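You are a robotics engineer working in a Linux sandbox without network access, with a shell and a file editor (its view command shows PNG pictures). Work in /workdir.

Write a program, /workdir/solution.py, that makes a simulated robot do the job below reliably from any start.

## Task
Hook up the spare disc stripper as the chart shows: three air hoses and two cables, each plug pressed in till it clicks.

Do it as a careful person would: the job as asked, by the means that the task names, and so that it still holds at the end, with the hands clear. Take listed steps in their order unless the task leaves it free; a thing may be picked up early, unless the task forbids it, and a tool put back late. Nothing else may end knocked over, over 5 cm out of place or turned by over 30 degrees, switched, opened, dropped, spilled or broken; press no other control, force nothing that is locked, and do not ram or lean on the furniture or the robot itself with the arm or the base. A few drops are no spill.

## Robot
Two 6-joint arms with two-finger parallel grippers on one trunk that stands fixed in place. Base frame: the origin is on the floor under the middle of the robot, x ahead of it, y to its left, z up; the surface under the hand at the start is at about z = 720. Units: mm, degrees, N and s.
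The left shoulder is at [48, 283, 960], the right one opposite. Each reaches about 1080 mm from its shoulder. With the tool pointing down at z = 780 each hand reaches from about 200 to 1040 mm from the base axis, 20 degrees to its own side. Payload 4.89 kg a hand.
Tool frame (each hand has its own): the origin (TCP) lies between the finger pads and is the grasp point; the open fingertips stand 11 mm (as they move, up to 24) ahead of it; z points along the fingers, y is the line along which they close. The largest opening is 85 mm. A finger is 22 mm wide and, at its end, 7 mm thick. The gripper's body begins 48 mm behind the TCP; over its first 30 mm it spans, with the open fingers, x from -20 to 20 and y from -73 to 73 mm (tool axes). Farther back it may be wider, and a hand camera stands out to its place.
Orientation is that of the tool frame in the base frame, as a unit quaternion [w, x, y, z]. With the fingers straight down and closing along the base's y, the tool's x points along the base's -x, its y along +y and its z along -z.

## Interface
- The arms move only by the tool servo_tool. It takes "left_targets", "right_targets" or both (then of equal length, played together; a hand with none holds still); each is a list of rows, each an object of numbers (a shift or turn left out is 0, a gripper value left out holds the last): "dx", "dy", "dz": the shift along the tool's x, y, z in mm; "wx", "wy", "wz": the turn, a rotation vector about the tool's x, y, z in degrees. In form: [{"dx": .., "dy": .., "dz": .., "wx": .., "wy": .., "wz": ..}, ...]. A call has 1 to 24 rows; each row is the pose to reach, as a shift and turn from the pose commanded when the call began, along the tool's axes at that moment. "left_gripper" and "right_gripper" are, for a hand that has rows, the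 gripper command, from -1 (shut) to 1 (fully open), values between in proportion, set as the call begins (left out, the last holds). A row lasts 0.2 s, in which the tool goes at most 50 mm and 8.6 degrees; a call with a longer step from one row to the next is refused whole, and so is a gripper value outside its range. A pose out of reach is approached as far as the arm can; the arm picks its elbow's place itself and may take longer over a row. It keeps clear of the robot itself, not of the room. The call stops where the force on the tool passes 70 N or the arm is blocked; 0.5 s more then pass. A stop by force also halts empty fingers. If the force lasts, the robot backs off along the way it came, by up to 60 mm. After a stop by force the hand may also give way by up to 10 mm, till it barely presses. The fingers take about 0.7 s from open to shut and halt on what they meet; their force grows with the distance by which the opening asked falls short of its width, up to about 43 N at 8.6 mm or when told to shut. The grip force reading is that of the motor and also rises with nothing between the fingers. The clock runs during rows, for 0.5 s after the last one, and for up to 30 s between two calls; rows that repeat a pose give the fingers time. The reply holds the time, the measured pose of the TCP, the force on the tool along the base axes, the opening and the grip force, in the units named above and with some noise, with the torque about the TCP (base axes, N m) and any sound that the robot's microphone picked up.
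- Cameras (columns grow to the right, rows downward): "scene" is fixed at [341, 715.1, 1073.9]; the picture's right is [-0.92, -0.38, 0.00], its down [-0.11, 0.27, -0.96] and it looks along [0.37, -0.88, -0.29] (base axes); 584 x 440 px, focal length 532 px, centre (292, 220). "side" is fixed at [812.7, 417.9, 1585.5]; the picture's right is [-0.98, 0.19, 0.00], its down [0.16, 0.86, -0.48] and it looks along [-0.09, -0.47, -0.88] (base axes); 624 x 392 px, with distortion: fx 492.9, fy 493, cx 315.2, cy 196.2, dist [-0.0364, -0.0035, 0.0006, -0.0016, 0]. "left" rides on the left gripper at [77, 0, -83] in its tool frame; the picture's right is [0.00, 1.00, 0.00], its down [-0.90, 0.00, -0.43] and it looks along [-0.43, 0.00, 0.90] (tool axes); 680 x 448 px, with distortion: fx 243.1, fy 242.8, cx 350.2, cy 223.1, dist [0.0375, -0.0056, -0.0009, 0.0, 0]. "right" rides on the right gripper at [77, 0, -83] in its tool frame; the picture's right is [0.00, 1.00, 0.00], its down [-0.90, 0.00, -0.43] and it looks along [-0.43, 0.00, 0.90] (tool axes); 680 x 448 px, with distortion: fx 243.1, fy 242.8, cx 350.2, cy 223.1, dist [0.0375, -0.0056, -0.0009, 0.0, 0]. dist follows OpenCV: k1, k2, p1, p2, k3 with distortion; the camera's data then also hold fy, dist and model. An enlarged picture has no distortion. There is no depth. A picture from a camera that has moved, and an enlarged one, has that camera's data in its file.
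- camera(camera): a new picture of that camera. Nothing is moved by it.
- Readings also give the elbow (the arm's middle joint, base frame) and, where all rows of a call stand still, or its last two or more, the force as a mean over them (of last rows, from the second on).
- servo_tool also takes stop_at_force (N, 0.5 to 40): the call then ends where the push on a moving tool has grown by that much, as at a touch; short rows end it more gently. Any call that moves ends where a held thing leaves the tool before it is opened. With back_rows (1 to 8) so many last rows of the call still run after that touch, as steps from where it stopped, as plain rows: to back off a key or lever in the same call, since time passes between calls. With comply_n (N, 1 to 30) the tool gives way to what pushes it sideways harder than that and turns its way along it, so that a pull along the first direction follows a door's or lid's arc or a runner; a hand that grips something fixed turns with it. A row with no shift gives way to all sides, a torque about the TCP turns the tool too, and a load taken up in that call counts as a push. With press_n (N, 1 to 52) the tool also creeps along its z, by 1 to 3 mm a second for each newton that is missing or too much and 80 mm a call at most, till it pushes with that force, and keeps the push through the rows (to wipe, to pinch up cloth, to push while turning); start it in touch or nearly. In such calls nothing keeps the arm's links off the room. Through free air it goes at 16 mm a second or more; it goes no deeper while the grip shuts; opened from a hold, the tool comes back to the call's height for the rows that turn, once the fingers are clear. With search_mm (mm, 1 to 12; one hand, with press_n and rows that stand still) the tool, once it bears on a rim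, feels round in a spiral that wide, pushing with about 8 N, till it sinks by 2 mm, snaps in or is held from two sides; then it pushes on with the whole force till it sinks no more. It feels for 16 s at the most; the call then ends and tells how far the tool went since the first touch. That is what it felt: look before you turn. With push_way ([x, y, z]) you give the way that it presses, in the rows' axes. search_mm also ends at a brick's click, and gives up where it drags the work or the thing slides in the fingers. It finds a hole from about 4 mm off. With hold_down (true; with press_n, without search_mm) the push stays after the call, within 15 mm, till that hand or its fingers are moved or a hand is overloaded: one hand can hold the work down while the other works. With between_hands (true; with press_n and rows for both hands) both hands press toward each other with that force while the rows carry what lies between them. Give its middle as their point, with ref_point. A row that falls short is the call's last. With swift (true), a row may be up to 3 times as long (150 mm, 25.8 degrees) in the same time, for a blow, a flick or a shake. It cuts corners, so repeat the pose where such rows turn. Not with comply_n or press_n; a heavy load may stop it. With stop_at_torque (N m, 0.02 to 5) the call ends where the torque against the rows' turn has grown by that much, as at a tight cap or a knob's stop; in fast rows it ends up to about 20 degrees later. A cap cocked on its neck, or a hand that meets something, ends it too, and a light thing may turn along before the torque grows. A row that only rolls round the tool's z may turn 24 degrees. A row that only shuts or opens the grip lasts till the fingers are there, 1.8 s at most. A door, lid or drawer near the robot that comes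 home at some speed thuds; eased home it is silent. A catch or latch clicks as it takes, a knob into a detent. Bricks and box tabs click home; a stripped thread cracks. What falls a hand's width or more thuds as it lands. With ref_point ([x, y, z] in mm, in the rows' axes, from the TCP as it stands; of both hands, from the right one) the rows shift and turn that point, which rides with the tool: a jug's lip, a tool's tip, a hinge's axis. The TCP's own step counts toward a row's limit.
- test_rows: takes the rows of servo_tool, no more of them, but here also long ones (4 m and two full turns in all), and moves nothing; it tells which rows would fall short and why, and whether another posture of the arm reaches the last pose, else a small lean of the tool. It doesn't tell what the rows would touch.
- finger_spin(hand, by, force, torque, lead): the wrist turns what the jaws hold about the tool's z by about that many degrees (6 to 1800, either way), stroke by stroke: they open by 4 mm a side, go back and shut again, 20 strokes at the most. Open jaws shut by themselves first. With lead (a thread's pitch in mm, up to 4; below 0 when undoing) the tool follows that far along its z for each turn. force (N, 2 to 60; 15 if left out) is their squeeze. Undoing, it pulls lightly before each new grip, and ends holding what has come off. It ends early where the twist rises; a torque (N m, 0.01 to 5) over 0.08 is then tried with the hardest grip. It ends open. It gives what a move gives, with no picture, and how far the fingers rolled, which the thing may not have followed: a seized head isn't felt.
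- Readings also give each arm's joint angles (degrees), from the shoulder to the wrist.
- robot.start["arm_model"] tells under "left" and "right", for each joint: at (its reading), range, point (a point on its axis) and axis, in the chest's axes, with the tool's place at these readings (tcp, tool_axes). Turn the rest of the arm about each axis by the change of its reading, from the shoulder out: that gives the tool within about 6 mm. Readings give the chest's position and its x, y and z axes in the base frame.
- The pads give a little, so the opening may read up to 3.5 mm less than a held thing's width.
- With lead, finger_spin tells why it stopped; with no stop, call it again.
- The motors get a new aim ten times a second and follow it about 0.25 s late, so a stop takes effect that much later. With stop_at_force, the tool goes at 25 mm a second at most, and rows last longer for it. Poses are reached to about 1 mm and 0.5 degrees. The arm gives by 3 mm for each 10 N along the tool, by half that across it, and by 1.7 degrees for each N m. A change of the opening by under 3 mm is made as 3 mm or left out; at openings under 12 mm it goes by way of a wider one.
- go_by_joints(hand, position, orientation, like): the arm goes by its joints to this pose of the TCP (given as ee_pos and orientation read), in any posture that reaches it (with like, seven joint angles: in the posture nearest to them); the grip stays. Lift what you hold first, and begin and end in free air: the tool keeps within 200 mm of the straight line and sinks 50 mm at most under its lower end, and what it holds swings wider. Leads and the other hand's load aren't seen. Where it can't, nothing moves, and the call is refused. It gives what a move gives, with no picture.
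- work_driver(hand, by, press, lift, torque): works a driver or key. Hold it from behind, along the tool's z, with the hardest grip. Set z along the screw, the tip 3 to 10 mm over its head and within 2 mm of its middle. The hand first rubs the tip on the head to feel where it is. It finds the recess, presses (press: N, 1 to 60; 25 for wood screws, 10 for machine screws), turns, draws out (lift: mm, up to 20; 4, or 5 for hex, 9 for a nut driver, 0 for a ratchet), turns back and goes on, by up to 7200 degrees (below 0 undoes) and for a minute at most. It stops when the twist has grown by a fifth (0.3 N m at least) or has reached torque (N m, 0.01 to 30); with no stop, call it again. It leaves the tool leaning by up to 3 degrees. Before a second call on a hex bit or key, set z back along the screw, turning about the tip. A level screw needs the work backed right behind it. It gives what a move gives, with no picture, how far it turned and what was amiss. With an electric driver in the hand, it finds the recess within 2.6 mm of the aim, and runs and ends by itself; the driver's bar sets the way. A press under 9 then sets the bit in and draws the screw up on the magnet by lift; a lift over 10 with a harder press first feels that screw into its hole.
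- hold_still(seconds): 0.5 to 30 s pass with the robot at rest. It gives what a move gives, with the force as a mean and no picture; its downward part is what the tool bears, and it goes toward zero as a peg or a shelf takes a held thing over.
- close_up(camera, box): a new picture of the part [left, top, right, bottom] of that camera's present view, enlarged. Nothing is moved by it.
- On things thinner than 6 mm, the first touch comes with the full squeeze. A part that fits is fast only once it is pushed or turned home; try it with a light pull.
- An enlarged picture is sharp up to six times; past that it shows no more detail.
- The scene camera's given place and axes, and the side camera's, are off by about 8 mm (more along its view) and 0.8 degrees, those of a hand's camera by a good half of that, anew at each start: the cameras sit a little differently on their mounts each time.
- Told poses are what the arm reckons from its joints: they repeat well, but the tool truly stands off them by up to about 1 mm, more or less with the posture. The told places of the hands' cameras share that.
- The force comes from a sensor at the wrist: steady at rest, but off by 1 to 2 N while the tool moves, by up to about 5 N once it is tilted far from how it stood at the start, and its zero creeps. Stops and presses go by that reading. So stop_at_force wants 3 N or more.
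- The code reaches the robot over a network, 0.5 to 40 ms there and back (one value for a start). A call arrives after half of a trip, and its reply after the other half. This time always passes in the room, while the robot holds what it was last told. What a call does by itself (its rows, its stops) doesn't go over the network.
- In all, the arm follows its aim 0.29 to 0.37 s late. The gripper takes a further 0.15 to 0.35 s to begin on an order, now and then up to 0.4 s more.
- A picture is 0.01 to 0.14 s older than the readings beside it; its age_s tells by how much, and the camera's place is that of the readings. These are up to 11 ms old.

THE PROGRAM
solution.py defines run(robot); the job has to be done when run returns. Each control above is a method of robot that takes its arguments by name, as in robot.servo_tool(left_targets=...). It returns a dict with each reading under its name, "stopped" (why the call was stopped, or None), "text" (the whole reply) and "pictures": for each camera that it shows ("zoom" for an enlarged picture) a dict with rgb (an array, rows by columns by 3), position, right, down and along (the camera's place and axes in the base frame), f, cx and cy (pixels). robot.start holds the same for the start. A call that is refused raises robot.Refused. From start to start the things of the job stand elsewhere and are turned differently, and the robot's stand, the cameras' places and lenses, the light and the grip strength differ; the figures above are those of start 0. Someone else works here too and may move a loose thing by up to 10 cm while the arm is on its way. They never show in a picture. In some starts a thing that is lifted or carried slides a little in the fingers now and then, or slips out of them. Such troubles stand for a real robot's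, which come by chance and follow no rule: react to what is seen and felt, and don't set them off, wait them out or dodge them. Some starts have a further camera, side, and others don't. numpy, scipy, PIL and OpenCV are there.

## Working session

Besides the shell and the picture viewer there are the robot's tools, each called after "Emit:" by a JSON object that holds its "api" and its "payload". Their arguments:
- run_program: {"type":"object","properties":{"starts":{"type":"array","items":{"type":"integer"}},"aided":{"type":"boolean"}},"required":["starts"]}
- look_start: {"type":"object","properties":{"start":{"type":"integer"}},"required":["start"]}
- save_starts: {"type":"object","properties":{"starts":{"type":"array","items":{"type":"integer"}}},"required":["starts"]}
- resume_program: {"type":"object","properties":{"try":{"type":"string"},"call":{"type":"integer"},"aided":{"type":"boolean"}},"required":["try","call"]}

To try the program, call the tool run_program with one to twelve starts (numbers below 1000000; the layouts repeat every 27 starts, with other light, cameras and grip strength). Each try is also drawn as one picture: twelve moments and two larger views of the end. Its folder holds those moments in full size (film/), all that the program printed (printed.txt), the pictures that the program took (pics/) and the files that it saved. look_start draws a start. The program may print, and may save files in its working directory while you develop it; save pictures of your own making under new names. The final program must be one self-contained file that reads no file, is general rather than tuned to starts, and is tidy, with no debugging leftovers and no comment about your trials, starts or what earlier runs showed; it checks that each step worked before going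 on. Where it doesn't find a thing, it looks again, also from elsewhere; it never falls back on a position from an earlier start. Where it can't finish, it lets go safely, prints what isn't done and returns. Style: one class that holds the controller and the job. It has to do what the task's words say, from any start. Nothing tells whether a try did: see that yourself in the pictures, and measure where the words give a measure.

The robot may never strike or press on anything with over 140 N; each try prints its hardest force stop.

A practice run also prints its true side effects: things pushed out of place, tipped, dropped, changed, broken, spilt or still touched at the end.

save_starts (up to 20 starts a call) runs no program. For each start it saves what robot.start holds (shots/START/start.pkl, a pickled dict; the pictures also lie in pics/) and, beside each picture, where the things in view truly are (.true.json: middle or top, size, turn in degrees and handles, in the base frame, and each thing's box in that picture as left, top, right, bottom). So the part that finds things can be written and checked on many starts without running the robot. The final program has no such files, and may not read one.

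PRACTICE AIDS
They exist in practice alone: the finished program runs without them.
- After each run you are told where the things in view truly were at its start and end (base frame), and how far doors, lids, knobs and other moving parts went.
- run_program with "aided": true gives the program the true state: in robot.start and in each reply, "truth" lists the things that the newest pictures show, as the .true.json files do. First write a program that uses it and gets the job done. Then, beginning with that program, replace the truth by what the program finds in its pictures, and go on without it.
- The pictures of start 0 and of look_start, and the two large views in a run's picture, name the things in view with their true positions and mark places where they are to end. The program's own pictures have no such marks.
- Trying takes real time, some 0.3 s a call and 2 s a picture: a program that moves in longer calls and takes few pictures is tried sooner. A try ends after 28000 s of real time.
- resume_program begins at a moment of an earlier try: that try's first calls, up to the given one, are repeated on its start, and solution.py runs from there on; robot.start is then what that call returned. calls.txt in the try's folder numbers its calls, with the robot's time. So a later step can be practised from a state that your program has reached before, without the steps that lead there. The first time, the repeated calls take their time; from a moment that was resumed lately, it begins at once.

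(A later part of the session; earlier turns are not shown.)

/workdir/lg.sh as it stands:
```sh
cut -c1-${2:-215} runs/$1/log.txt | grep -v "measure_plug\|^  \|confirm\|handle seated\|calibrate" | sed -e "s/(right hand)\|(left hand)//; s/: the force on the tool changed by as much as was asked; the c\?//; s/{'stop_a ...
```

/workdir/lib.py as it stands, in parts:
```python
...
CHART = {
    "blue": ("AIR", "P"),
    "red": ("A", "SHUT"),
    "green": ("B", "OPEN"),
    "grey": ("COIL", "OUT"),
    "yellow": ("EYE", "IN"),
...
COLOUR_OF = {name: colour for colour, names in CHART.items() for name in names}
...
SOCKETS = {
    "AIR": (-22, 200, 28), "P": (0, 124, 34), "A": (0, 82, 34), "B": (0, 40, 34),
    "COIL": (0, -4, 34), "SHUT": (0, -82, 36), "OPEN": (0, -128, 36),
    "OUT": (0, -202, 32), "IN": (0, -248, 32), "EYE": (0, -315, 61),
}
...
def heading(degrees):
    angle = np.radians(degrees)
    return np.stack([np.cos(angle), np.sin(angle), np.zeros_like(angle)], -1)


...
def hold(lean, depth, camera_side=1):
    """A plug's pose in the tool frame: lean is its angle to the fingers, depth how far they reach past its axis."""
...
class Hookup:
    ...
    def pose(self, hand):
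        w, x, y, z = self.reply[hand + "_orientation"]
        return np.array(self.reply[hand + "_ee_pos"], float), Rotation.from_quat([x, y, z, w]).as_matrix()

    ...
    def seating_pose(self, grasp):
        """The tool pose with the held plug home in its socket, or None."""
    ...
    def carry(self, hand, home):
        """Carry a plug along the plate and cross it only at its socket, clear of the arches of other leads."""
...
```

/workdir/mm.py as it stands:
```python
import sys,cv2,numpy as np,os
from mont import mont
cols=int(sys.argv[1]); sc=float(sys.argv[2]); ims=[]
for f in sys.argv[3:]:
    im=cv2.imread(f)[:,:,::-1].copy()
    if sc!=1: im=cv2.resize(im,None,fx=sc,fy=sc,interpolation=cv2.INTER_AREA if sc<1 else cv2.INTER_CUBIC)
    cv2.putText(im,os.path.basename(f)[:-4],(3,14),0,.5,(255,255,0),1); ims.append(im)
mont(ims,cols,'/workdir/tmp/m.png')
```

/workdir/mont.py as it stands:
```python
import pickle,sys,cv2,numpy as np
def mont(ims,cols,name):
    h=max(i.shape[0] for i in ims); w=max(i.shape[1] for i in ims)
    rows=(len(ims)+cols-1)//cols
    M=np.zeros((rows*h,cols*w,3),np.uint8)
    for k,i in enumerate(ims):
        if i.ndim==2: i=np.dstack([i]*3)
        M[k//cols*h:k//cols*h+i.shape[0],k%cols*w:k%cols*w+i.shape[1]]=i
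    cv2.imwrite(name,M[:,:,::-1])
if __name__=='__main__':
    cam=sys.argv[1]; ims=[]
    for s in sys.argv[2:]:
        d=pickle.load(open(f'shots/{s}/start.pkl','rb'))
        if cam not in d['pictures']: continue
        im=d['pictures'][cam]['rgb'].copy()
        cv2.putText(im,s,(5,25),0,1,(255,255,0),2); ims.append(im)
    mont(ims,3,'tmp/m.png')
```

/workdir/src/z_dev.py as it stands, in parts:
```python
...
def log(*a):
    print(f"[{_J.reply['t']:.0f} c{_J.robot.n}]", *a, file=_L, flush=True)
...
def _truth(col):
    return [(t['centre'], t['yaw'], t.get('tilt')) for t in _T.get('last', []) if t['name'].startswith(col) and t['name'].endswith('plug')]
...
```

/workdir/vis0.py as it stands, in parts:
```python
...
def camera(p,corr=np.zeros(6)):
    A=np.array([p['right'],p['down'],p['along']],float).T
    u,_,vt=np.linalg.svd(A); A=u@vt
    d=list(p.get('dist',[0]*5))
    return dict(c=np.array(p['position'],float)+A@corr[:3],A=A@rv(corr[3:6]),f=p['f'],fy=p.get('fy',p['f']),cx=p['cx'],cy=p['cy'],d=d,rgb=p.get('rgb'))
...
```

```bash
cd /workdir && python3 ins.py 017_start21 | cut -c1-170 | head -24; for r in 5 7 11 15 17 18 22 24 25 26; do python3 hic.py 017_start$r | cut -c1-175 | head -60; done
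```

```text
21 AIR  l 12.5/11(-1,0) 6.2/8(-1,0) 6.3/0(-2,-1) 5.5/13(-4,0) 5.2/16(0,1) 4.5/22(-2,1) 4.0/27(-1,-1) [-2.3 -0.2]
21 AIR  l 8.9/5(-1,0) 4.7/11(-2,0) 3.6/15(-2,0) -0.7/15(1,1)* [-0.7 -0.1]
21 P    r 9.3/4(0,-1) 4.7/9(-2,-2) 3.4/14(-2,-1) 1.6/19(0,0) 1.4/25(0,-1) [-1.2 -0.7]
21 P    r 8.9/3(-1,-1) 4.3/9(-2,-2) 3.2/14(0,-1) 2.3/19(-1,0) -1.7/20(0,-2)* [-0.1 -0.3]
21 SHUT r 8.7/4(-1,0) 4.4/10(-1,-2) 3.2/15(-2,-1) 2.8/21(0,0) 2.3/26(-1,-1) [-0.8 -0.4]
21 SHUT r 9.3/4(-1,0) 4.6/12(-2,-1) 3.7/15(-2,-1) -0.8/13(2,0)* [ 0.1 -0.5]
21 A    l 9.2/5(-1,0) 4.7/11(-2,1) 3.8/15(-2,1) -0.7/14(2,0)* [-0.3  0.8]
21 B    l 9.4/5(-2,2) 5.0/11(-1,1) 4.2/14(-2,1) -0.6/14(1,-1)* [-0.2  0.7]
21 OPEN r 8.7/4(-1,-1) 4.3/11(-2,-1) 3.7/14(-2,-1) -0.9/13(1,0)* [-0.6 -0.2]
21 COIL l 9.2/4(-1,1) 4.6/11(-1,2) 3.6/15(-2,2) -0.4/15(0,0)* [-1.   0.3]
21 OUT  r 9.1/4(0,0) 4.0/11(-1,0) 3.1/14(-2,-1) -1.2/14(1,1)* [ 0.  -0.2]
21 IN   r 8.6/3(0,-1) 4.1/10(-1,-1) 3.1/14(-2,-1) -1.1/14(2,-1)* [ 0.4 -0.2]
21 EYE  r 8.8/4(0,-1) 4.3/11(-1,-1) 3.5/15(-1,-1) 3.0/22(0,0) 2.6/26(0,0) [ 0.5 -0.1]
21 EYE  r 8.4/4(0,0) 4.5/10(-1,0) 3.3/15(-1,0) 2.6/23(1,1) 2.5/28(-2,0) [0.5 0.4]
21 EYE  r 8.7/4(0,0) 4.3/10(-1,0) 3.6/15(-2,0) 2.9/23(1,1) 2.9/28(-2,0) [ 0.4 -0.2]
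21 EYE  r 9.1/4(-1,-1) 3.9/12(-1,-1) 3.4/15(-2,-1) 3.1/23(0,0) 3.0/27(0,0) [-0.2 -0.4]
21 EYE  r 9.0/3(0,0) 3.9/12(-1,0) 3.4/14(-2,0) 3.0/23(1,-1) 2.9/28(-2,0) [ 0.4 -0.3]
21 EYE  r 9.2/3(0,1) 4.1/11(-1,0) 3.3/16(-1,0) 3.1/21(-1,-1) 2.8/27(-2,0) [-0.1  0.1]
21 EYE  r 8.6/4(0,0) 4.1/11(-1,0) 3.6/15(-1,-1) 2.8/22(-1,-1) 2.7/27(0,0) [-0.2 -0.5]
21 EYE  r 9.0/3(-1,0) 3.9/12(-1,-1) 3.5/13(1,-2) 2.9/22(0,0) 2.8/29(-1,0) [ 0.1 -0.3]
21 EYE  r 8.9/5(0,0) 4.5/11(-1,0) 3.8/17(-2,0) 3.5/20(1,-1) 2.8/28(-2,0) [0.2 0.1]
21 EYE  r 9.1/3(2,-2) 4.2/11(-1,0) 3.4/16(-1,-1) 3.1/22(0,0) 2.6/27(1,0) [0.1 0. ]
21 EYE  r 8.5/5(0,-2) 4.4/11(-1,-1) 3.7/14(-2,-1) 3.3/23(0,0) 3.0/28(1,0) [-0.1 -0.5]
21 EYE  r 9.2/5(0,0) 4.8/10(-1,0) 3.5/16(-2,0) 3.1/21(0,1) 3.0/29(-2,-2) [ 0.2 -0.3]
== 017_start5
[202 c131] find_plugs green 2 ['[775.9 -78.7 727.9] h-84 e0' '[774.2 290.7 727.9] h83 e-0'] TRUE [([775 291 728] -7 90) ([776 -78 728] -174 90)] 
[202 c131] plan_plugging None 
[202 c131] plan_shifting left [774.2 290.7 727.9] h83 e-0 -> None held [17.3 0. 19.7] lean 105 wrist [0 0 1] open 22 cost 24 
[278 c177] find_plugs green 1 ['[ 808.8 -113.7 727.9] h-76 e0'] TRUE [([698 90 763] 136 0) ([808 -113 728] -166 90)] 
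[278 c177] plan_plugging None 
[278 c177] plan_shifting right [ 808.8 -113.7 727.9] h-76 e0 -> None held [11.6 0. 17.5] lean 90 wrist [0 0 1] open 22 cost 4 
[418 c259] servo right {} [904.7 -146.1 846.4] [-0.8 0.2 1.6] open 0 row 4 (right hand): the held thing left the tool []
[419 c259] carry FAILED 
[580 c355] END [] real 685
== 017_start7
[157 c104] plan_plugging right [ 788.5 -321.9 727.9] h-75 e0 -> A held [ 2. 0. 28.1] lean 53 wrist [0 0 1] open 22 cost 59 
[166 c107] pick False open 22.1 
[178 c114] find_plugs red 1 ['[ 775.1 -322.6 727.9] h-79 e0'] TRUE [([698 -32 765] 0 0) ([774 -322 728] -169 90)] 
[178 c114] plan_plugging None 
[178 c114] plan_shifting right [ 775.1 -322.6 727.9] h-79 e0 -> None held [16.4 0. 15.7] lean 120 wrist [-0 0 1] open 22 cost 60 
[386 c239] find_plugs grey 1 ['[775.1 155.8 727.9] h82 e-0'] TRUE [([776 156 728] 172 88) ([698 -152 761] -13 0)] 
[386 c239] plan_plugging None 
[386 c239] plan_shifting left [775.1 155.8 727.9] h82 e-0 -> None held [11.6 0. 21.5] lean 90 wrist [0 0 1] open 22 cost 26 
[567 c348] END [] real 703
== 017_start11
[70 c50] find_plugs blue 1 ['[ 594.7 -113.1 727.9] h-112 e0'] TRUE [([676 150 757] 2 0) ([594 -113 728] 168 88)] 
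[70 c50] plan_plugging None 
[70 c50] plan_shifting right [ 594.7 -113.1 727.9] h-112 e0 -> None held [13.4 0. 18.7] lean 105 wrist [-0.08 0.03 1] open 22 cost 23 
[184 c122] find_plugs red 1 ['[ 773.1 -225.4 727.9] h-92 e0'] TRUE [([698 32 763] -2 0) ([772 -226 728] -2 90)] 
[184 c122] plan_plugging None 
[184 c122] plan_shifting right [ 773.1 -225.4 727.9] h-92 e0 -> None held [11.6 0. 21.5] lean 90 wrist [0 0 1] open 22 cost 23 
[536 c333] END [] real 644
== 017_start15
[154 c102] plan_plugging right [ 823.4 -243.7 727.9] h-78 e0 -> A held [ 1.7 0. 27.5] lean 45 wrist [0 0 1] open 22 cost 29 
[163 c105] pick False open 22.4 
[265 c172] find_plugs green 1 ['[ 772.6 -154.2 727.9] h-90 e0'] TRUE [([698 90 763] 14 0) ([773 -155 728] -180 90)] 
[265 c172] plan_plugging None 
[265 c172] plan_shifting right [ 772.6 -154.2 727.9] h-90 e0 -> None held [11.6 0. 21.5] lean 90 wrist [0 0 1] open 22 cost 22 
[526 c335] END [] real 679
== 017_start17
[158 c102] find_plugs red 1 ['[ 773.7 -296.9 727.9] h-91 e0'] TRUE [([698 -32 765] 15 0) ([774 -297 728] 179 90)] 
[158 c102] plan_plugging None 
[158 c102] plan_shifting right [ 773.7 -296.9 727.9] h-91 e0 -> None held [17.3 0. 19.7] lean 105 wrist [0 0 1] open 22 cost 26 
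[280 c173] find_plugs green 1 ['[ 773.3 -177.1 727.9] h-92 e0'] TRUE [([698 90 763] 1 1) ([774 -177 728] -3 90)] 
[280 c173] plan_plugging None 
[280 c173] plan_shifting right [ 773.3 -177.1 727.9] h-92 e0 -> None held [11.6 0. 21.5] lean 90 wrist [0 0 1] open 22 cost 27 
[530 c318] insert False off [ 0.2 -0.2 3.9] 
[541 c323] sweep (-22 28) 
[554 c330] insert False off [0.3 0.4 2.3] 
[566 c335] sweep (16 -45) 
[578 c342] insert False off [-0.6 -0.3 2.8] 
[590 c351] measure_standing yellow [ 697.5 -265.7 781.2] 3.6 
[596 c359] measure_standing yellow [ 697.5 -265.7 781.2] 3.4 
[602 c362] measure_standing yellow [ 697.5 -265.7 781.2] 3.6 
[604 c363] inspect {'EYE': np.float64(3.6172183018861457)} ['A' 'AIR' 'B' 'COIL' 'EYE' 'IN' 'OPEN' 'OUT' 'P' 'SHUT'] 
[634 c378] reseat ('EYE' np.float64(3.6172183018861457)) 
[648 c392] END [] real 706
== 017_start18
[93 c66] servo left {'press_n': 9} [677.9 123.6 788.1] [-0.3 -0.7 1.8] open 15.1 row 3 (left hand): it sank and bears again or is held from two sides; the comm []
[256 c165] servo right {'stop_at_force': 6} [848.1 -204.8 758.3] [1.9 0.3 1.3] open 22.3 row 5 (right hand)F; the []
[245 c160] plan_plugging right [ 848.1 -230.3 727.9] h-68 e0 -> OPEN held [ 1.7 0. 27.5] lean 45 wrist [0 0 1] open 22 cost 30 
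[259 c167] pick False open 0 
[281 c180] servo right {'stop_at_force': 6} [851.3 -200.4 758.4] [1.3 0.6 -0.4] open 22.1 row 5 (right hand)F; the []
[271 c175] plan_plugging right [ 859.7 -219.1 727.9] h-65 e0 -> OPEN held [ 1.7 0. 27.5] lean 45 wrist [0 0 1] open 22 cost 28 
[284 c182] pick False open 0 
[296 c190] find_plugs green 1 ['[ 848.1 -224.9 727.9] h-70 e0'] TRUE [([698 40 763] 11 0) ([848 -225 728] -160 90)] 
[296 c190] plan_plugging None 
[296 c190] plan_shifting right [ 848.1 -224.9 727.9] h-70 e0 -> None held [11.6 0. 17.5] lean 90 wrist [0 0 1] open 22 cost 121 
[306 c195] servo right {'stop_at_force': 6} [844.3 -214.3 758.9] [0.8 0.5 0.9] open 22.3 row 4 (right hand)F; the []
[296 c190] plan_plugging None 
[309 c197] pick False open 0 
[321 c205] find_plugs green 1 ['[ 847.7 -225.1 727.9] h-70 e0'] TRUE [([698 40 763] 11 0) ([848 -225 728] -160 90)] 
[321 c205] plan_plugging None 
[321 c205] plan_shifting right [ 847.7 -225.1 727.9] h-70 e0 -> None held [11.6 0. 17.5] lean 90 wrist [0 0 1] open 22 cost 161 
[331 c210] servo right {'stop_at_force': 6} [844.1 -213.7 759] [1 0.2 1.7] open 22.1 row 4 (right hand)F; the []
[321 c205] plan_plugging None 
[334 c212] pick False open 0 
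[346 c220] find_plugs green 1 ['[ 846.8 -224.9 727.9] h-69 e0'] TRUE [([698 40 763] 11 0) ([847 -225 728] -159 90)] 
[346 c220] plan_plugging None 
[346 c220] plan_shifting None 
[348 c223] plan_tugging right [ 830.8 -180.1 726.3] h-82 e7 -> None held [11.6 0. 23.2] lean 90 wrist [-0.02 0.12 0.99] open 28 cost 37 
[356 c226] servo right {'stop_at_force': 9} [829.5 -164.8 754.2] [0.8 0.3 0.6] open 28.1 row 14 (right hand)F; the []
[374 c236] find_plugs green 1 ['[ 845.7 -225.1 727.9] h-69 e0'] TRUE [([698 40 763] 11 0) ([846 -225 728] -159 90)] 
[374 c236] plan_plugging None 
[374 c236] plan_shifting right [ 845.7 -225.1 727.9] h-69 e0 -> None held [11.6 0. 17.5] lean 90 wrist [0 0 1] open 22 cost 134 
[384 c241] servo right {'stop_at_force': 6} [842.2 -214.6 751.3] [1 0.5 1.2] open 22.1 row 6 (right hand)F; the []
[374 c236] plan_plugging None 
[387 c243] pick False open 10 
[399 c251] find_plugs green 1 ['[ 846.2 -227.9 727.9] h-69 e0'] TRUE [([698 40 763] 11 0) ([846 -228 728] 14 90)] 
[399 c251] plan_plugging None 
[399 c251] plan_shifting None 
[402 c254] plan_tugging right [ 809.7 -110.7 732.6] h-67 e-11 -> None held [11.5 0. 12. ] lean 90 wrist [0.07 -0.18 0.98] open 28 cost 43 
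[435 c269] find_plugs green 1 ['[ 773.8 -201.5 727.9] h-87 e0'] TRUE [([698 40 763] 11 0) ([774 -202 728] 3 90)] 
[435 c269] plan_plugging None 
[435 c269] plan_shifting right [ 773.8 -201.5 727.9] h-87 e0 -> None held [11.6 0. 21.5] lean 90 wrist [0 0 1] open 22 cost 33 
[701 c432] END [] real 922
== 017_start22
[84 c74] find_plugs blue 1 [] TRUE [([676 250 757] 2 1) ([489 190 632] 169 6)] 
[84 c74] find_plugs blue 1 [] TRUE [([676 250 757] 2 1) ([489 190 632] 169 6)] 
[84 c74] plan_plugging None 
[84 c74] plan_shifting None 
[84 c74] plan_tugging left [508.1 191.4 727.2] h175 e-22 -> None held [10.5 0. 20.8] lean 65 wrist [-0.37 0.03 0.93] open 28 cost 59 
[90 c77] servo left {'stop_at_force': 9} [521.7 191 744.1] [0 0 0.3] open 28 row 14 (left hand)F; the []
[285 c195] find_plugs green 1 ['[ 772.2 -151.9 727.9] h-93 e0'] TRUE [([698 90 763] -5 0) ([772 -152 728] -3 90)] 
[285 c195] plan_plugging None 
[285 c195] plan_shifting right [ 772.2 -151.9 727.9] h-93 e0 -> None held [11.6 0. 21.5] lean 90 wrist [0 0 1] open 22 cost 22 
[303 c206] servo right {'stop_at_force': 5} [810.5 -142.5 755.5] [-3.2 -1.7 1.1] open 15.1 row 4 (right hand)F; the []
[551 c367] END [] real 712
== 017_start24
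[162 c112] find_plugs red 1 ['[775. 53.4 727.9] h83 e0'] TRUE [([775 53 728] 173 90) ([698 -132 765] -180 1)] 
[162 c112] plan_plugging None 
[162 c112] plan_shifting left [775. 53.4 727.9] h83 e0 -> None held [11.6 0. 21.5] lean 90 wrist [0 0 1] open 22 cost 25 
[516 c325] END [] real 586
== 017_start25
[103 c70] insert False off [-0.5 -0. 3.5] 
[114 c75] sweep (-22 28) 
[186 c120] servo left {'stop_at_force': 6} [813 209.1 755] [0.4 -0.8 -0.6] open 22 row 6 (left hand)F; the c []
[192 c123] look_in_hand None open 12 TRUE [([813 229 772] -178 90) ([698 -32 765] -170 0)] 
[192 c124] servo left {} [856.6 155.2 786.4] [-1.3 -2 -1.5] open 0 row 9 (left hand): the held thing left the tool []
[524 c327] END [] real 699
== 017_start26
[155 c103] find_plugs red 1 ['[ 773.7 -213.1 727.9] h-85 e0'] TRUE [([698 32 763] 15 0) ([774 -213 728] 3 90)] 
[155 c103] plan_plugging None 
[155 c103] plan_shifting None 
[158 c106] plan_tugging right [ 783.2 -120. 722. ] h-109 e0 -> None held [11.6 0. 23.2] lean 90 wrist [0 0 1] open 17 cost 55 
[167 c109] servo right {'stop_at_force': 9} [787.5 -108.9 747.2] [-0.9 -0.4 2.5] open 16.3 row 14 (right hand)F; the []
[192 c121] find_plugs red 1 ['[ 799. -187.2 727.9] h-89 e-0'] TRUE [([698 32 763] 15 0) ([799 -187 728] -179 90)] 
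[192 c121] plan_plugging None 
[192 c121] plan_shifting right [ 799. -187.2 727.9] h-89 e-0 -> None held [14.5 0. 14.4] lean 120 wrist [0 -0 1] open 22 cost 12 
[273 c174] find_plugs green 2 ['[ 805. -112.8 727.9] h-87 e0'] TRUE [([810 258 728] -8 90) ([805 -113 728] -1 90)] 
[273 c174] plan_drawing right [ 805. -112.8 727.9] h-87 e0 -> None held [11.6 0. 17.5] lean 90 wrist [0 0 1] open 22 cost 16 aim [ 898.4 -342.6 728.7] 
[399 c247] find_plugs grey 2 ['[ 774.2 -414. 727.9] h-96 e0' '[772.6 -25.7 727.9] h92 e0'] TRUE [([773 -25 728] -178 90) ([774 -414 728] -6 90)] 
[399 c247] plan_plugging None 
[399 c247] plan_shifting right [772.6 -25.7 727.9] h92 e0 -> None held [11.6 0. 21.5] lean 90 wrist [0.09 0 1] open 22 cost 34 
[416 c256] look_in_hand [11.4 -0. 21.5] lean 90.3 CAUGHT open 15.1 base [776.6 -24.7 772. ] tilt 90.5 TRUE [([777 -25 772] -178 90) ([776 -410 728] -3 90)] 
[431 c266] find_plugs grey 2 ['[772.4 -25.7 727.9] h92 e0' '[ 774.4 -413.7 727.9] h-94 e0'] TRUE [([773 -26 728] -178 90) ([774 -413 728] -4 90)] 
[431 c266] plan_plugging None 
[431 c266] plan_shifting right [772.4 -25.7 727.9] h92 e0 -> None held [11.6 0. 21.5] lean 90 wrist [0.09 0 1] open 22 cost 113 
[637 c385] insert False off [-0.8 0.2 3.8] 
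[648 c390] sweep (-22 28) 
[660 c397] insert False off [-0.7 0.9 4.1] 
[672 c402] sweep (16 -45) 
[683 c409] insert False off [-1. 0.1 3.8] 
[694 c418] measure_standing yellow [ 698.5 -365.1 781.8] 3.9 
[700 c426] measure_standing yellow [ 698.5 -365.1 781.8] 4.3 
[706 c429] measure_standing yellow [ 698.5 -365.1 781.8] 4.2 
[708 c430] inspect {'EYE': np.float64(4.211565422336168)} ['A' 'AIR' 'B' 'COIL' 'EYE' 'IN' 'OPEN' 'OUT' 'P' 'SHUT'] 
[733 c443] insert False off [ 0. -0.1 3.8] 
[744 c448] sweep (-22 28) 
[756 c455] insert False off [-0.9 0.6 3.9] 
[768 c460] sweep (16 -45) 
[780 c467] insert False off [-0.6 0.4 3.7] 
[786 c470] reseat ('EYE' np.float64(4.211565422336168)) 
[791 c476] measure_standing yellow [ 698.5 -365.1 781.8] 3.9 
[798 c484] measure_standing yellow [ 698.5 -365.1 781.8] 4.6 
[803 c487] measure_standing yellow [ 698.5 -365.1 781.8] 4.2 
[806 c488] inspect {'EYE': np.float64(4.246936888612993)} ['A' 'AIR' 'B' 'COIL' 'EYE' 'IN' 'OPEN' 'OUT' 'P' 'SHUT'] 
[830 c501] insert False off [-0.9 0.7 3.9] 
[841 c506] sweep (-22 28) 
[853 c513] insert False off [-0.6 -0. 3.6] 
[865 c518] sweep (16 -45) 
[877 c525] insert False off [-0.4 0.3 4.6] 
[883 c528] reseat ('EYE' np.float64(4.246936888612993)) 
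[888 c534] measure_standing yellow [ 698.5 -365.1 781.8] 4.3 
[894 c542] measure_standing yellow [ 698.5 -365.1 781.8] 3.9 
[900 c545] measure_standing yellow [ 698.5 -365.1 781.8] 4.6 
[902 c546] inspect {'EYE': np.float64(4.262409830670865)} ['A' 'AIR' 'B' 'COIL' 'EYE' 'IN' 'OPEN' 'OUT' 'P' 'SHUT'] 
[927 c559] insert False off [-0.9 0.1 3.9] 
[938 c564] sweep (-22 28) 
[955 c573] reseat ('EYE' np.float64(4.262409830670865)) 
[968 c587] END [] real 1169
```

```bash
cd /workdir && R=runs/017_start21; S=runs/017_start26; ls $R/v4[01]*.png $R/v42*; python3 mm.py 3 0.75 $R/v377.png $R/v386.png $R/v417.png $R/v425.png $R/v428.png $S/v426.png
```

```text
runs/017_start21/v413.png
runs/017_start21/v414.png
runs/017_start21/v415.png
runs/017_start21/v416.png
runs/017_start21/v417.png
runs/017_start21/v418.png
runs/017_start21/v419.png
runs/017_start21/v420.png
runs/017_start21/v421.png
runs/017_start21/v422.png
runs/017_start21/v425.png
runs/017_start21/v428.png
```

View /workdir/tmp/m.png

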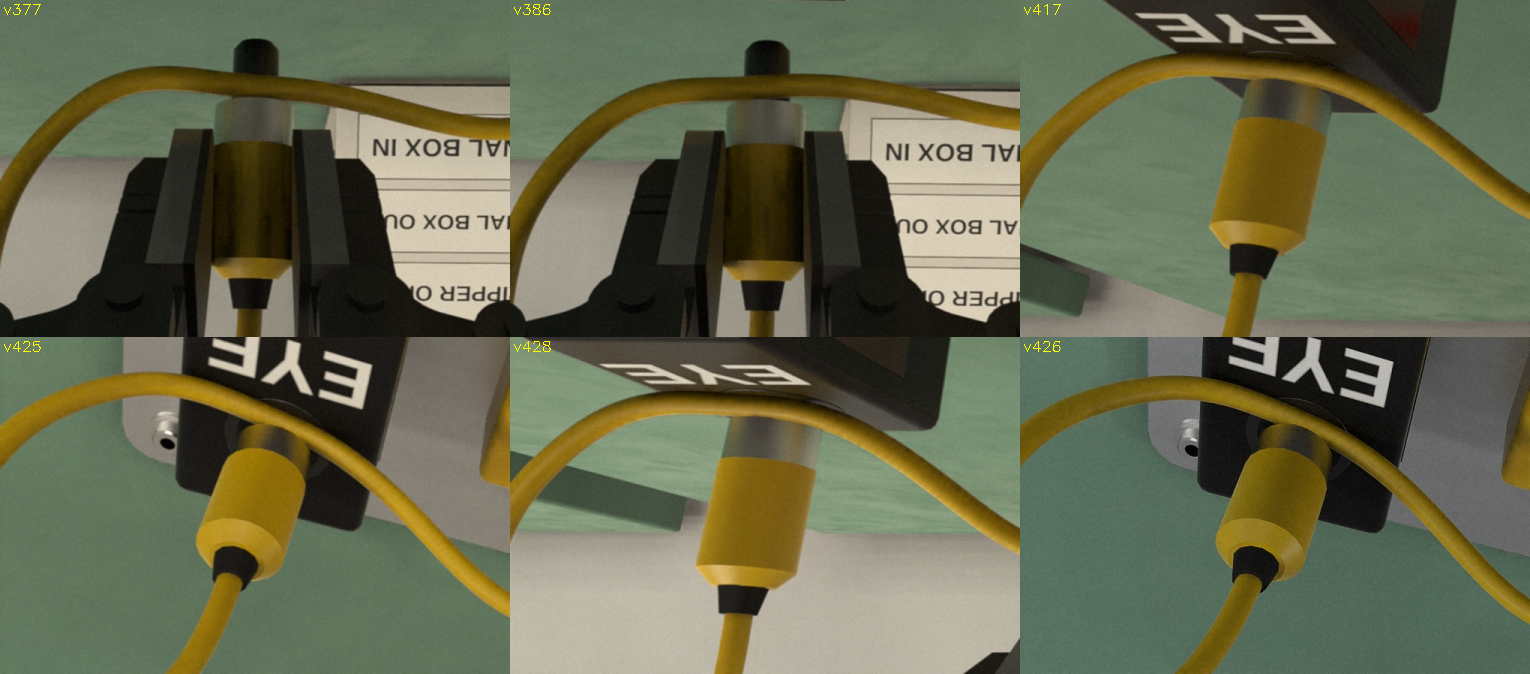

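```bash
cd /workdir && cat > tw.py <<'E'
import sys,re,glob,numpy as np
from lib import CHART,SOCKETS,COLOUR_OF
for f in sorted(glob.glob('runs/01[467]_*/log.txt')):
    seen=[];out=[];cur=None
    for l in open(f):
        m=re.search(r'plan_plugging (\w+) \[(.*?)\] h(-?\d+) e\S+ -> (\w+)',l)
        if m: cur=(m[1],np.array(m[2].split(),float),int(m[3]),m[4]); fails=0
        if ' insert False' in l: fails+=1
        if (' insert True' in l or fails==3) and cur:
            hand,p,h,name=cur; col=COLOUR_OF[name]; other=[n for n in CHART[col] if n!=name][0]
            if other in seen:
                c=90 if name==CHART[col][0] else -90
                az=np.degrees(np.arctan2(p[1]-(286 if hand=='left' else -286),p[0]-60))
                phi=(180-h) if h>az else (-180-h)
                if p[0]<698: c=c+360*round((h-c)/360)
                out.append(f"{name}:{hand[0]}h{h} T{2*(c-h)-phi}"+'!'*fails)
            seen.append(name); cur=None
    print(f.split('/')[1],' | '.join(out))
E
python3 tw.py
cat > exp2.py <<'E'
self.seated=set()
g=Record(plug=Record(colour='blue',centre=np.array([564,148.2,727.9]),axis=heading(95)),hand='left',held=Record(centre=np.array([2.7,-0.4,27.9]),axis=hold(45,6.5).axis),opening=22,socket='AIR',overhang=0)
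home=self.seating_pose(g)
def chunks(paths,self=self,old=self.follow,**o):
    p=paths['left']
    for i in range(0,len(p),4):
        old({'left':p[i:i+4]},**o)
        r=self.robot.camera(camera='scene'); cv2.imwrite(f'g{i:02d}.png',r['pictures']['scene']['rgb'][...,::-1]); log(self.pose('left')[0],_truth('blue'))
self.follow=chunks
self.carry('left',home)
E
echo "dict(state='017_start23/state_139.pkl', call=33, start=23, code=open('/workdir/exp2.py').read())" > resume.cfg
```

```text
Traceback (most recent call last):
  File "/workdir/tw.py", line 9, in <module>
    if (' insert True' in l or fails==3) and cur:
                               ^^^^^
NameError: name 'fails' is not defined
```

Emit:
{"api": "resume_program", "payload": {"try": "017_start23", "call": 33, "aided": true}}

```text
start 23: the program crashed; ended at 54 s after 16 calls; force stops 0; side effects: sr blue a is still touched; picture: runs/018_start23/film.png
truly, at the start (base frame, mm): blue hose middle [581.0, -21.0, 723.0]; blue hose plug middle [564.0, 149.0, 728.0], turned 5.0 degrees; blue hose plug middle [596.0, -190.0, 728.0], turned -174.0 degrees; red hose middle [786.0, -64.0, 723.0]; red hose plug middle [789.0, 121.0, 728.0], turned 179.0 degrees; red hose plug middle [783.0, -249.0, 728.0], turned -2.0 degrees; green hose middle [830.0, -133.0, 723.0]; green hose plug middle [819.0, 52.0, 728.0], turned -176.0 degrees; green hose plug middle [840.0, -318.0, 728.0], turned -176.0 degrees; grey cable middle [875.0, -43.0, 723.0]; grey cable plug middle [862.0, 151.0, 728.0], turned -175.0 degrees; grey cable plug middle [887.0, -238.0, 728.0], turned -171.0 degrees; yellow cable middle [923.0, 94.0, 723.0]; yellow cable plug middle [924.0, 249.0, 728.0], turned -178.0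 degrees; yellow cable plug middle [923.0, -61.0, 728.0], turned -9.0 degrees
truly, at the end (base frame, mm): blue hose middle [659.0, 106.0, 769.0]; blue hose plug middle [676.0, 200.0, 788.0], turned 6.0 degrees; blue hose plug middle [593.0, -38.0, 728.0], turned -178.0 degrees; red hose middle [786.0, -64.0, 723.0]; red hose plug middle [789.0, 121.0, 728.0], turned 179.0 degrees; red hose plug middle [783.0, -249.0, 728.0], turned -2.0 degrees; green hose middle [830.0, -133.0, 723.0]; green hose plug middle [819.0, 52.0, 728.0], turned -176.0 degrees; green hose plug middle [840.0, -318.0, 728.0], turned -176.0 degrees; grey cable middle [875.0, -43.0, 723.0]; grey cable plug middle [862.0, 151.0, 728.0], turned -175.0 degrees; grey cable plug middle [887.0, -238.0, 728.0], turned -171.0 degrees; yellow cable middle [923.0, 94.0, 723.0]; yellow cable plug middle [924.0, 249.0, 728.0], turned -178.0 degrees; yellow cable plug middle [923.0, -61.0, 728.0], turned -9.0 degrees
Traceback (most recent call last):
  File "solution.py", line 1462, in run
    pickle.dump(dict(pics=_PICS, **{k: v for k, v in vars(_J).items() if k not in ('robot', 'reply', 'views')}), open('data.pkl', 'wb'))
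    ~~~~~~~~~~~^^^^^^^^^^^^^^^^^^^^^^^^^^^^^^^^^^^^^^^^^^^^^^^^^^^^^^^^^^^^^^^^^^^^^^^^^^^^^^^^^^^^^^^^^^^^^^^^^^^^^^^^^^^^^^^^^^^^^^^^^
_pickle.PicklingError: Can't pickle <function chunks at 0x7fe91c6ca340>: import of module '<run_path>' failed
```

```bash
cd /workdir && sed -i 's/cur=None$/cur=None;fails=0/' tw.py && python3 tw.py; cat runs/018_start23/log.txt; cat mm.py; python3 - <<'E'
import cv2,glob,numpy as np
F=sorted(glob.glob('/workdir/runs/018_start23/g*.png')); I=[cv2.resize(cv2.imread(f)[120:440,100:500],None,fx=1,fy=1) for f in F]
I+= [I[0]*0]*(8-len(I))
cv2.imwrite('/workdir/tmp/m.png',np.vstack([np.hstack(I[:4]),np.hstack(I[4:8])]))
E
```

```text
014_start1 
014_start12 
014_start13 
014_start16 
016_start10 AIR:lh-136 T-224 | A:lh100 T-100 | OPEN:lh-90 T90 | COIL:lh61 T-61 | EYE:lh90 T-90
016_start11 AIR:rh-133 T-227 | A:rh-62 T422! | OPEN:lh56 T-416 | COIL:rh62 T-62 | AIR:lh68 T-68
016_start3 AIR:lh-166 T-194 | A:lh91 T-91 | OPEN:rh-53 T53 | COIL:lh61 T-61 | EYE:rh-112 T472
016_start4 AIR:rh-139 T-221 | A:rh109 T-109 | OPEN:rh-72 T72 | COIL:lh68 T-68 | EYE:rh66 T-66
016_start5 AIR:rh-114 T-246 | A:lh72 T-72 | B:lh55 T-55 | COIL:rh-25 T385 | EYE:rh10 T-10
016_start6 P:lh-169 T169 | SHUT:rh-94 T94 | OPEN:rh-85 T85 | COIL:rh58 T-58 | IN:rh-165 T165
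016_start7 AIR:lh-129 T-231 | A:rh-96 T456 | COIL:lh42 T-42 | EYE:rh-21 T381 | A:rh123 T-123 | OPEN:rh-57 T57 | SHUT:rh40 T-400 | COIL:lh34 T-34!!
016_start8 AIR:lh124 T-124 | A:lh53 T-53 | OPEN:lh-82 T82 | COIL:lh63 T-63 | EYE:rh-26 T386
017_start11 P:rh-140 T140 | SHUT:rh-72 T72 | B:lh82 T-82 | COIL:rh72 T-72 | IN:rh-23 T23
017_start15 P:lh-115 T115 | A:rh-76 T436 | OPEN:rh-93 T93 | COIL:lh69 T-69 | IN:rh-15 T15
017_start17 P:lh-114 T114 | A:rh-75 T435 | OPEN:rh-71 T71 | COIL:lh65 T-65 | EYE:rh48 T-48!!!
017_start18 P:lh-145 T145 | A:lh74 T-74 | OPEN:rh-52 T52 | COIL:rh82 T-82 | EYE:rh50 T-50
017_start21 P:rh-115 T115! | A:lh70 T-70 | OPEN:rh-67 T67 | OUT:rh-79 T79 | EYE:rh40 T-40!!!
017_start22 P:lh165 T195 | A:lh77 T-77 | OPEN:rh-92 T92 | OUT:rh-90 T90 | EYE:rh66 T-66
017_start23 SHUT:rh-28 T28 | OPEN:rh-78 T78 | COIL:rh69 T-69 | EYE:rh66 T-66
017_start24 P:rh-125 T125 | A:lh84 T-84 | B:lh86 T-86 | COIL:rh67 T-67 | EYE:rh-21 T381
017_start25 P:lh-121 T121! | A:lh53 T-53 | B:lh95 T-95 | COIL:lh60 T-60 | EYE:rh105 T-105
017_start26 P:rh-111 T111 | SHUT:rh-58 T58 | OPEN:rh-88 T88 | OUT:rh-85 T85 | EYE:rh25 T-25!!!
017_start5 P:rh-122 T122 | A:lh64 T-64 | OPEN:rh-44 T44 | OUT:rh-48 T48 | EYE:rh41 T-41
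017_start7 P:rh-116 T116 | A:rh-77 T437 | OPEN:rh-77 T77 | COIL:lh3 T-3 | IN:rh-91 T91
[43 c35] [566.1 146.1 859.6] [([564.0, 168.0, 841.0], 10.0, 90), ([604.0, -145.0, 728.0], -89.0, 90)]
[45 c37] [567.3 162.4 870.8] [([562.0, 179.0, 848.0], -68.0, 77), ([589.0, -119.0, 728.0], -176.0, 90)]
[46 c39] [567.9 185.1 869.5] [([564.0, 191.0, 842.0], -51.0, 56), ([587.0, -96.0, 728.0], -132.0, 90)]
[48 c41] [570.8 200.6 870.3] [([571.0, 200.0, 842.0], -36.0, 40), ([592.0, -69.0, 728.0], -139.0, 90)]
[50 c43] [596.  199.4 869.7] [([607.0, 196.0, 843.0], -16.0, 19), ([597.0, -39.0, 728.0], -44.0, 90)]
[51 c45] [619.  199.3 869.9] [([637.0, 199.0, 848.0], 6.0, 1), ([603.0, -18.0, 728.0], -168.0, 87)]
[53 c47] [618.2 200.  821.4] [([637.0, 200.0, 800.0], 6.0, 0), ([593.0, -30.0, 728.0], 165.0, 88)]
[54 c49] [658.2 199.6 810.2] [([676.0, 200.0, 788.0], 6.0, 1), ([593.0, -38.0, 728.0], -173.0, 88)]
[54 c49] carry FAILED (0.2s)
import sys,cv2,numpy as np,os
from mont import mont
cols=int(sys.argv[1]); sc=float(sys.argv[2]); ims=[]
for f in sys.argv[3:]:
    im=cv2.imread(f)[:,:,::-1].copy()
    if sc!=1: im=cv2.resize(im,None,fx=sc,fy=sc,interpolation=cv2.INTER_AREA if sc<1 else cv2.INTER_CUBIC)
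    cv2.putText(im,os.path.basename(f)[:-4],(3,14),0,.5,(255,255,0),1); ims.append(im)
mont(ims,cols,'/workdir/tmp/m.png')
```

View /workdir/tmp/m.png

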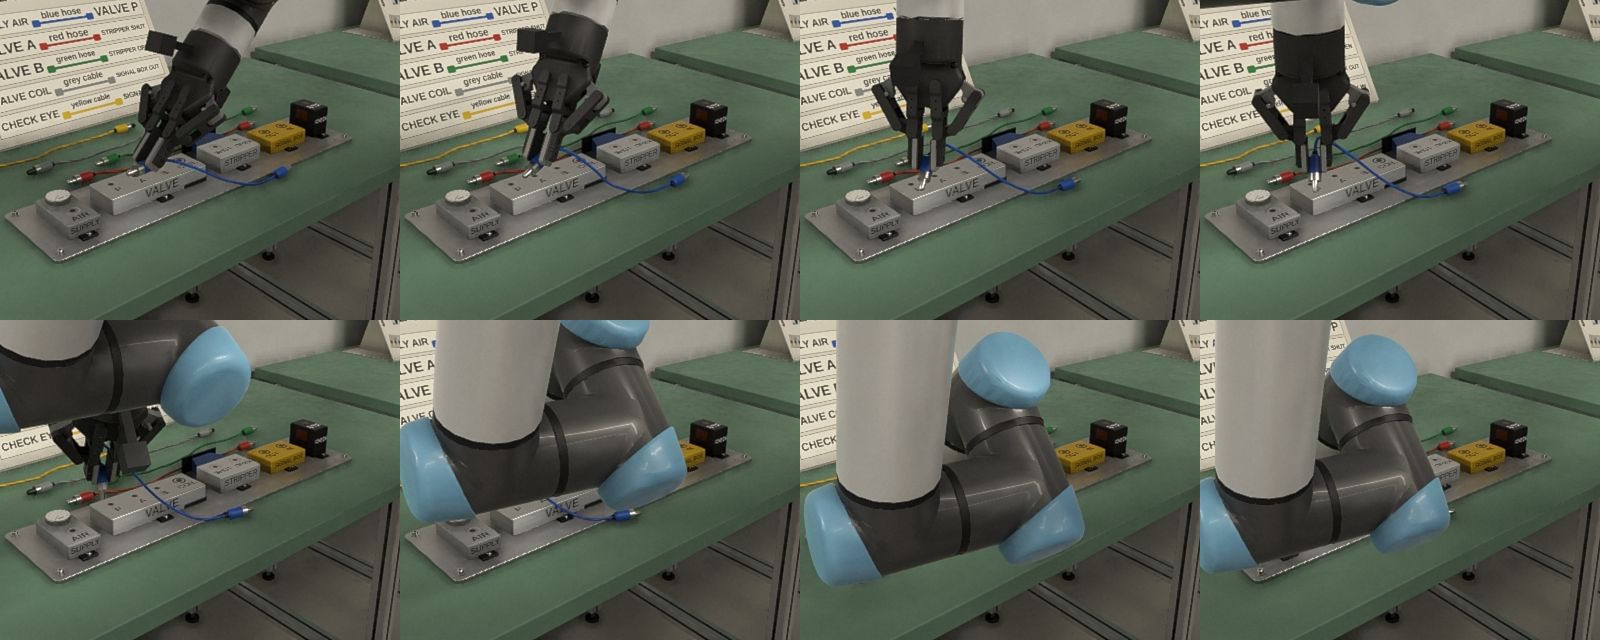

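```bash
cd /workdir && cat > exp2.py <<'E'
self.seated=set()
g=Record(plug=Record(colour='blue',centre=np.array([564,148.2,727.9]),axis=heading(95)),hand='left',held=Record(centre=np.array([2.7,-0.4,27.9]),axis=hold(45,6.5).axis),opening=22,socket='AIR',overhang=0)
home=self.seating_pose(g)
def chunks(paths,self=self,old=self.follow,**o):
    p=paths['left']
    old({'left':p[:18]},**o)
    for i in range(8):
        r=self.robot.camera(camera='scene'); cv2.imwrite(f'g{i:02d}.png',r['pictures']['scene']['rgb'][...,::-1]); log(r.get('t'),self.pose('left')[0],_truth('blue')); time.sleep(0.15)
self.follow=chunks
self.carry('left',home)
del self.follow
E
echo "dict(state='017_start23/state_139.pkl', call=33, start=23, code=open('/workdir/exp2.py').read())" > resume.cfg
```

```text
(no output)
```

Emit:
{"api": "resume_program", "payload": {"try": "017_start23", "call": 33, "aided": true}}

```text
start 23: the program ran to its end; ended at 48 s after 9 calls; force stops 0; side effects: sr blue a is still touched; picture: runs/019_start23/film.png
truly, at the start (base frame, mm): blue hose middle [581.0, -21.0, 723.0]; blue hose plug middle [564.0, 149.0, 728.0], turned 5.0 degrees; blue hose plug middle [596.0, -190.0, 728.0], turned -174.0 degrees; red hose middle [786.0, -64.0, 723.0]; red hose plug middle [789.0, 121.0, 728.0], turned 179.0 degrees; red hose plug middle [783.0, -249.0, 728.0], turned -2.0 degrees; green hose middle [830.0, -133.0, 723.0]; green hose plug middle [819.0, 52.0, 728.0], turned -176.0 degrees; green hose plug middle [840.0, -318.0, 728.0], turned -176.0 degrees; grey cable middle [875.0, -43.0, 723.0]; grey cable plug middle [862.0, 151.0, 728.0], turned -175.0 degrees; grey cable plug middle [887.0, -238.0, 728.0], turned -171.0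 degrees; yellow cable middle [923.0, 94.0, 723.0]; yellow cable plug middle [924.0, 249.0, 728.0], turned -178.0 degrees; yellow cable plug middle [923.0, -61.0, 728.0], turned -9.0 degrees
truly, at the end (base frame, mm): blue hose middle [620.0, 91.0, 795.0]; blue hose plug middle [589.0, 197.0, 842.0], turned -26.0 degrees; blue hose plug middle [606.0, -54.0, 728.0], turned -41.0 degrees; red hose middle [786.0, -64.0, 723.0]; red hose plug middle [789.0, 121.0, 728.0], turned 179.0 degrees; red hose plug middle [783.0, -249.0, 728.0], turned -2.0 degrees; green hose middle [830.0, -133.0, 723.0]; green hose plug middle [819.0, 52.0, 728.0], turned -176.0 degrees; green hose plug middle [840.0, -318.0, 728.0], turned -176.0 degrees; grey cable middle [875.0, -43.0, 723.0]; grey cable plug middle [862.0, 151.0, 728.0], turned -175.0 degrees; grey cable plug middle [887.0, -238.0, 728.0], turned -171.0 degrees; yellow cable middle [923.0, 94.0, 723.0]; yellow cable plug middle [924.0, 249.0, 728.0], turned -178.0 degrees; yellow cable plug middle [923.0, -61.0, 728.0], turned -9.0 degrees
```

```bash
cd /workdir && cat runs/019_start23/log.txt; cat > exp2.py <<'E'
for i in range(4):
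    r=self.robot.camera(camera='scene'); cv2.imwrite(f'g{i:02d}.png',r['pictures']['scene']['rgb'][...,::-1]); log(r.get('t'),self.pose('left')[0],_truth('blue')); time.sleep(0.15)
E
echo "dict(state='017_start23/state_139.pkl', call=34, start=23, code=open('/workdir/exp2.py').read())" > resume.cfg
```

```text
[46 c35] None [583.7 199.4 870.1] [([589.0, 197.0, 842.0], -26.0, 30), ([600.0, -57.0, 728.0], -128.0, 90)]
[46 c36] None [583.7 199.4 870.1] [([589.0, 197.0, 842.0], -26.0, 30), ([599.0, -56.0, 728.0], -154.0, 88)]
[46 c37] None [583.7 199.4 870.1] [([589.0, 197.0, 842.0], -26.0, 30), ([600.0, -55.0, 728.0], -150.0, 88)]
[46 c38] None [583.7 199.4 870.1] [([589.0, 197.0, 842.0], -26.0, 30), ([602.0, -54.0, 728.0], -159.0, 88)]
[46 c39] None [583.7 199.4 870.1] [([589.0, 197.0, 842.0], -26.0, 30), ([603.0, -55.0, 728.0], -160.0, 88)]
[46 c40] None [583.7 199.4 870.1] [([589.0, 197.0, 842.0], -26.0, 30), ([604.0, -54.0, 728.0], -147.0, 88)]
[46 c41] None [583.7 199.4 870.1] [([589.0, 197.0, 842.0], -26.0, 30), ([606.0, -54.0, 728.0], -48.0, 88)]
[46 c42] None [583.7 199.4 870.1] [([589.0, 197.0, 842.0], -26.0, 30), ([606.0, -54.0, 728.0], -41.0, 88)]
[46 c42] carry FAILED (0.2s)
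[46 c42] END ['A', 'AIR', 'B', 'COIL', 'EYE', 'IN', 'OPEN', 'OUT', 'P', 'SHUT'] real 11
```

Emit:
{"api": "resume_program", "payload": {"try": "017_start23", "call": 34, "aided": true}}

```text
start 23: the program ran to its end; ended at 48 s after 4 calls; force stops 0; side effects: sr blue a is still touched; sr blue is still touched; picture: runs/020_start23/film.png
truly, at the start (base frame, mm): blue hose middle [581.0, -21.0, 723.0]; blue hose plug middle [564.0, 149.0, 728.0], turned 5.0 degrees; blue hose plug middle [596.0, -190.0, 728.0], turned -174.0 degrees; red hose middle [786.0, -64.0, 723.0]; red hose plug middle [789.0, 121.0, 728.0], turned 179.0 degrees; red hose plug middle [783.0, -249.0, 728.0], turned -2.0 degrees; green hose middle [830.0, -133.0, 723.0]; green hose plug middle [819.0, 52.0, 728.0], turned -176.0 degrees; green hose plug middle [840.0, -318.0, 728.0], turned -176.0 degrees; grey cable middle [875.0, -43.0, 723.0]; grey cable plug middle [862.0, 151.0, 728.0], turned -175.0 degrees; grey cable plug middle [887.0, -238.0, 728.0], turned -171.0 degrees; yellow cable middle [923.0, 94.0, 723.0]; yellow cable plug middle [924.0, 249.0, 728.0], turned -178.0 degrees; yellow cable plug middle [923.0, -61.0, 728.0], turned -9.0 degrees
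truly, at the end (base frame, mm): blue hose middle [570.0, 170.0, 791.0]; blue hose plug middle [636.0, 200.0, 848.0], turned 1.0 degrees; blue hose plug middle [487.0, 157.0, 649.0], turned -117.0 degrees; red hose middle [786.0, -64.0, 723.0]; red hose plug middle [789.0, 121.0, 728.0], turned 179.0 degrees; red hose plug middle [783.0, -249.0, 728.0], turned -2.0 degrees; green hose middle [830.0, -133.0, 723.0]; green hose plug middle [819.0, 52.0, 728.0], turned -176.0 degrees; green hose plug middle [840.0, -318.0, 728.0], turned -176.0 degrees; grey cable middle [875.0, -43.0, 723.0]; grey cable plug middle [862.0, 151.0, 728.0], turned -175.0 degrees; grey cable plug middle [887.0, -238.0, 728.0], turned -171.0 degrees; yellow cable middle [923.0, 94.0, 723.0]; yellow cable plug middle [924.0, 249.0, 728.0], turned -178.0 degrees; yellow cable plug middle [923.0, -61.0, 728.0], turned -9.0 degrees
```

```bash
cd /workdir && cat runs/020_start23/log.txt; for r in runs/01[467]_*; do echo $r $(grep "look_in_hand" $r/log.txt | head -2 | sed 's/.*TRUE//; s/\.0//g; s/([0-9.]*s)//') $(grep plan_plugging $r/log.txt | head -1 | sed 's/.*-> \([A-Z]*\).*/\1/'); done
```

```text
[48 c35] None [617.1 199.2 869.8] [([636.0, 200.0, 848.0], 1.0, 0), ([492.0, 154.0, 648.0], -118.0, 2)]
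[48 c36] None [617.1 199.2 869.8] [([636.0, 200.0, 848.0], 1.0, 0), ([486.0, 159.0, 649.0], -118.0, 6)]
[48 c37] None [617.1 199.2 869.8] [([636.0, 200.0, 848.0], 1.0, 0), ([491.0, 156.0, 648.0], -118.0, 0)]
[48 c38] None [617.1 199.2 869.8] [([636.0, 200.0, 848.0], 1.0, 0), ([487.0, 157.0, 649.0], -117.0, 4)]
[48 c38] END ['B', 'COIL', 'EYE', 'IN', 'OPEN', 'OUT', 'P', 'SHUT'] real 3
runs/014_start1 [([580, 122, 773], 54, 90), ([579, -215, 728], -30, 90)] [([699, 74, 797], 0, 0), ([595, -150, 728], 165, 88)] P
runs/014_start12 [([586, 286, 773], 2, 90), ([589, -49, 728], -154, 90)] [([699, 223, 795], 15, 0), ([550, 27, 728], -43, 90)] P
runs/014_start13 [([563, 211, 774], 31, 90), ([598, -121, 728], 2, 90)] [([698, 124, 797], 0, 0), ([592, -88, 728], 164, 89)] P
runs/014_start16 [([606, 52, 728], 0, 90), ([594, -285, 772], -178, 90)] [([594, 125, 728], -131, 89), ([676, 198, 788], 171, 1)] AIR
runs/016_start10 [([593, 311, 773], 14, 90), ([597, -26, 728], -128, 90)] [([698, 275, 796], 0, 1), ([591, 38, 728], 160, 88)] P
runs/016_start11 [([586, 139, 772], -11, 90), ([541, -195, 728], -161, 90)] [([700, 73, 797], 3, 1), ([577, -147, 728], 147, 90)] P
runs/016_start3 [([550, 288, 772], 29, 91), ([571, -47, 728], -141, 90)] [([700, 173, 797], 7, 0), ([557, -35, 728], -75, 90)] P
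runs/016_start4 [([581, 198, 773], 6, 90), ([597, -135, 728], -6, 90)] [([699, 123, 795], 0, 1), ([592, -111, 728], 158, 88)] P
runs/016_start5 [([550, 211, 773], 15, 90), ([580, -126, 728], -172, 90)] [([698, 174, 796], 0, 1), ([581, -58, 728], 148, 90)] P
runs/016_start6 [([591, 8, 728], -120, 90), ([583, -330, 773], 177, 90)] [([509, 94, 728], -79, 90), ([677, 149, 788], 176, 1)] AIR
runs/016_start7 [([591, 173, 773], 33, 90), ([606, -163, 728], -13, 90)] [([698, 175, 796], 0, 0), ([601, -47, 728], 161, 86)] P
runs/016_start8 [([601, 314, 728], -154, 90), ([588, -22, 773], 173, 90)] [([553, 356, 728], -107, 90), ([698, 174, 795], 171, 0)] P
runs/017_start11 [([585, 139, 773], -8, 90), ([547, -195, 728], -40, 90)] [([678, 149, 790], 1, 0), ([586, -94, 728], 162, 90)] AIR
runs/017_start15 [([563, 207, 772], 10, 90), ([583, -125, 728], -29, 90)] [([678, 251, 790], 0, 1), ([593, 23, 728], 170, 88)] AIR
runs/017_start17 [([573, 229, 773], 9, 90), ([597, -107, 728], -9, 90)] [([676, 250, 789], 1, 1), ([593, 21, 728], 168, 88)] AIR
runs/017_start18 [([577, 117, 773], -11, 90), ([562, -218, 728], -111, 90)] [([677, 200, 789], 0, 1), ([562, -7, 728], 140, 90)] AIR
runs/017_start21 [([575, 126, 773], 6, 90), ([532, -208, 728], -128, 90)] [([678, 249, 790], 0, 0), ([558, 23, 728], 178, 90)] AIR
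runs/017_start22 [([578, 103, 773], 0, 90), ([585, -233, 728], 1, 90)] [([677, 251, 790], 1, 2), ([487, 185, 645], -170, 7)] AIR
runs/017_start23 [([564, 149, 773], 11, 90), ([598, -184, 728], -131, 90)] [([677, 200, 789], 13, 1), ([485, 163, 650], -110, 4)] AIR
runs/017_start24 [([585, 135, 773], 70, 93), ([563, -201, 728], -132, 90)] [([677, 151, 790], 5, 1), ([580, -89, 728], 158, 90)] AIR
runs/017_start25 [([589, 197, 773], -4, 90), ([568, -139, 728], -11, 90)] [([679, 249, 790], 2, 0), ([591, 11, 728], 169, 88)] AIR
runs/017_start26 [([583, 103, 773], -3, 90), ([561, -233, 728], -145, 90)] [([676, 149, 790], 7, 1), ([588, -91, 728], 168, 90)] AIR
runs/017_start5 [([549, 211, 772], 11, 90), ([586, -121, 728], -42, 90)] [([677, 251, 789], 1, 1), ([565, 28, 728], 145, 90)] AIR
runs/017_start7 [([592, 172, 773], -5, 90), ([588, -162, 728], -130, 90)] [([676, 250, 790], 2, 1), ([583, 12, 728], -48, 88)] AIR
```

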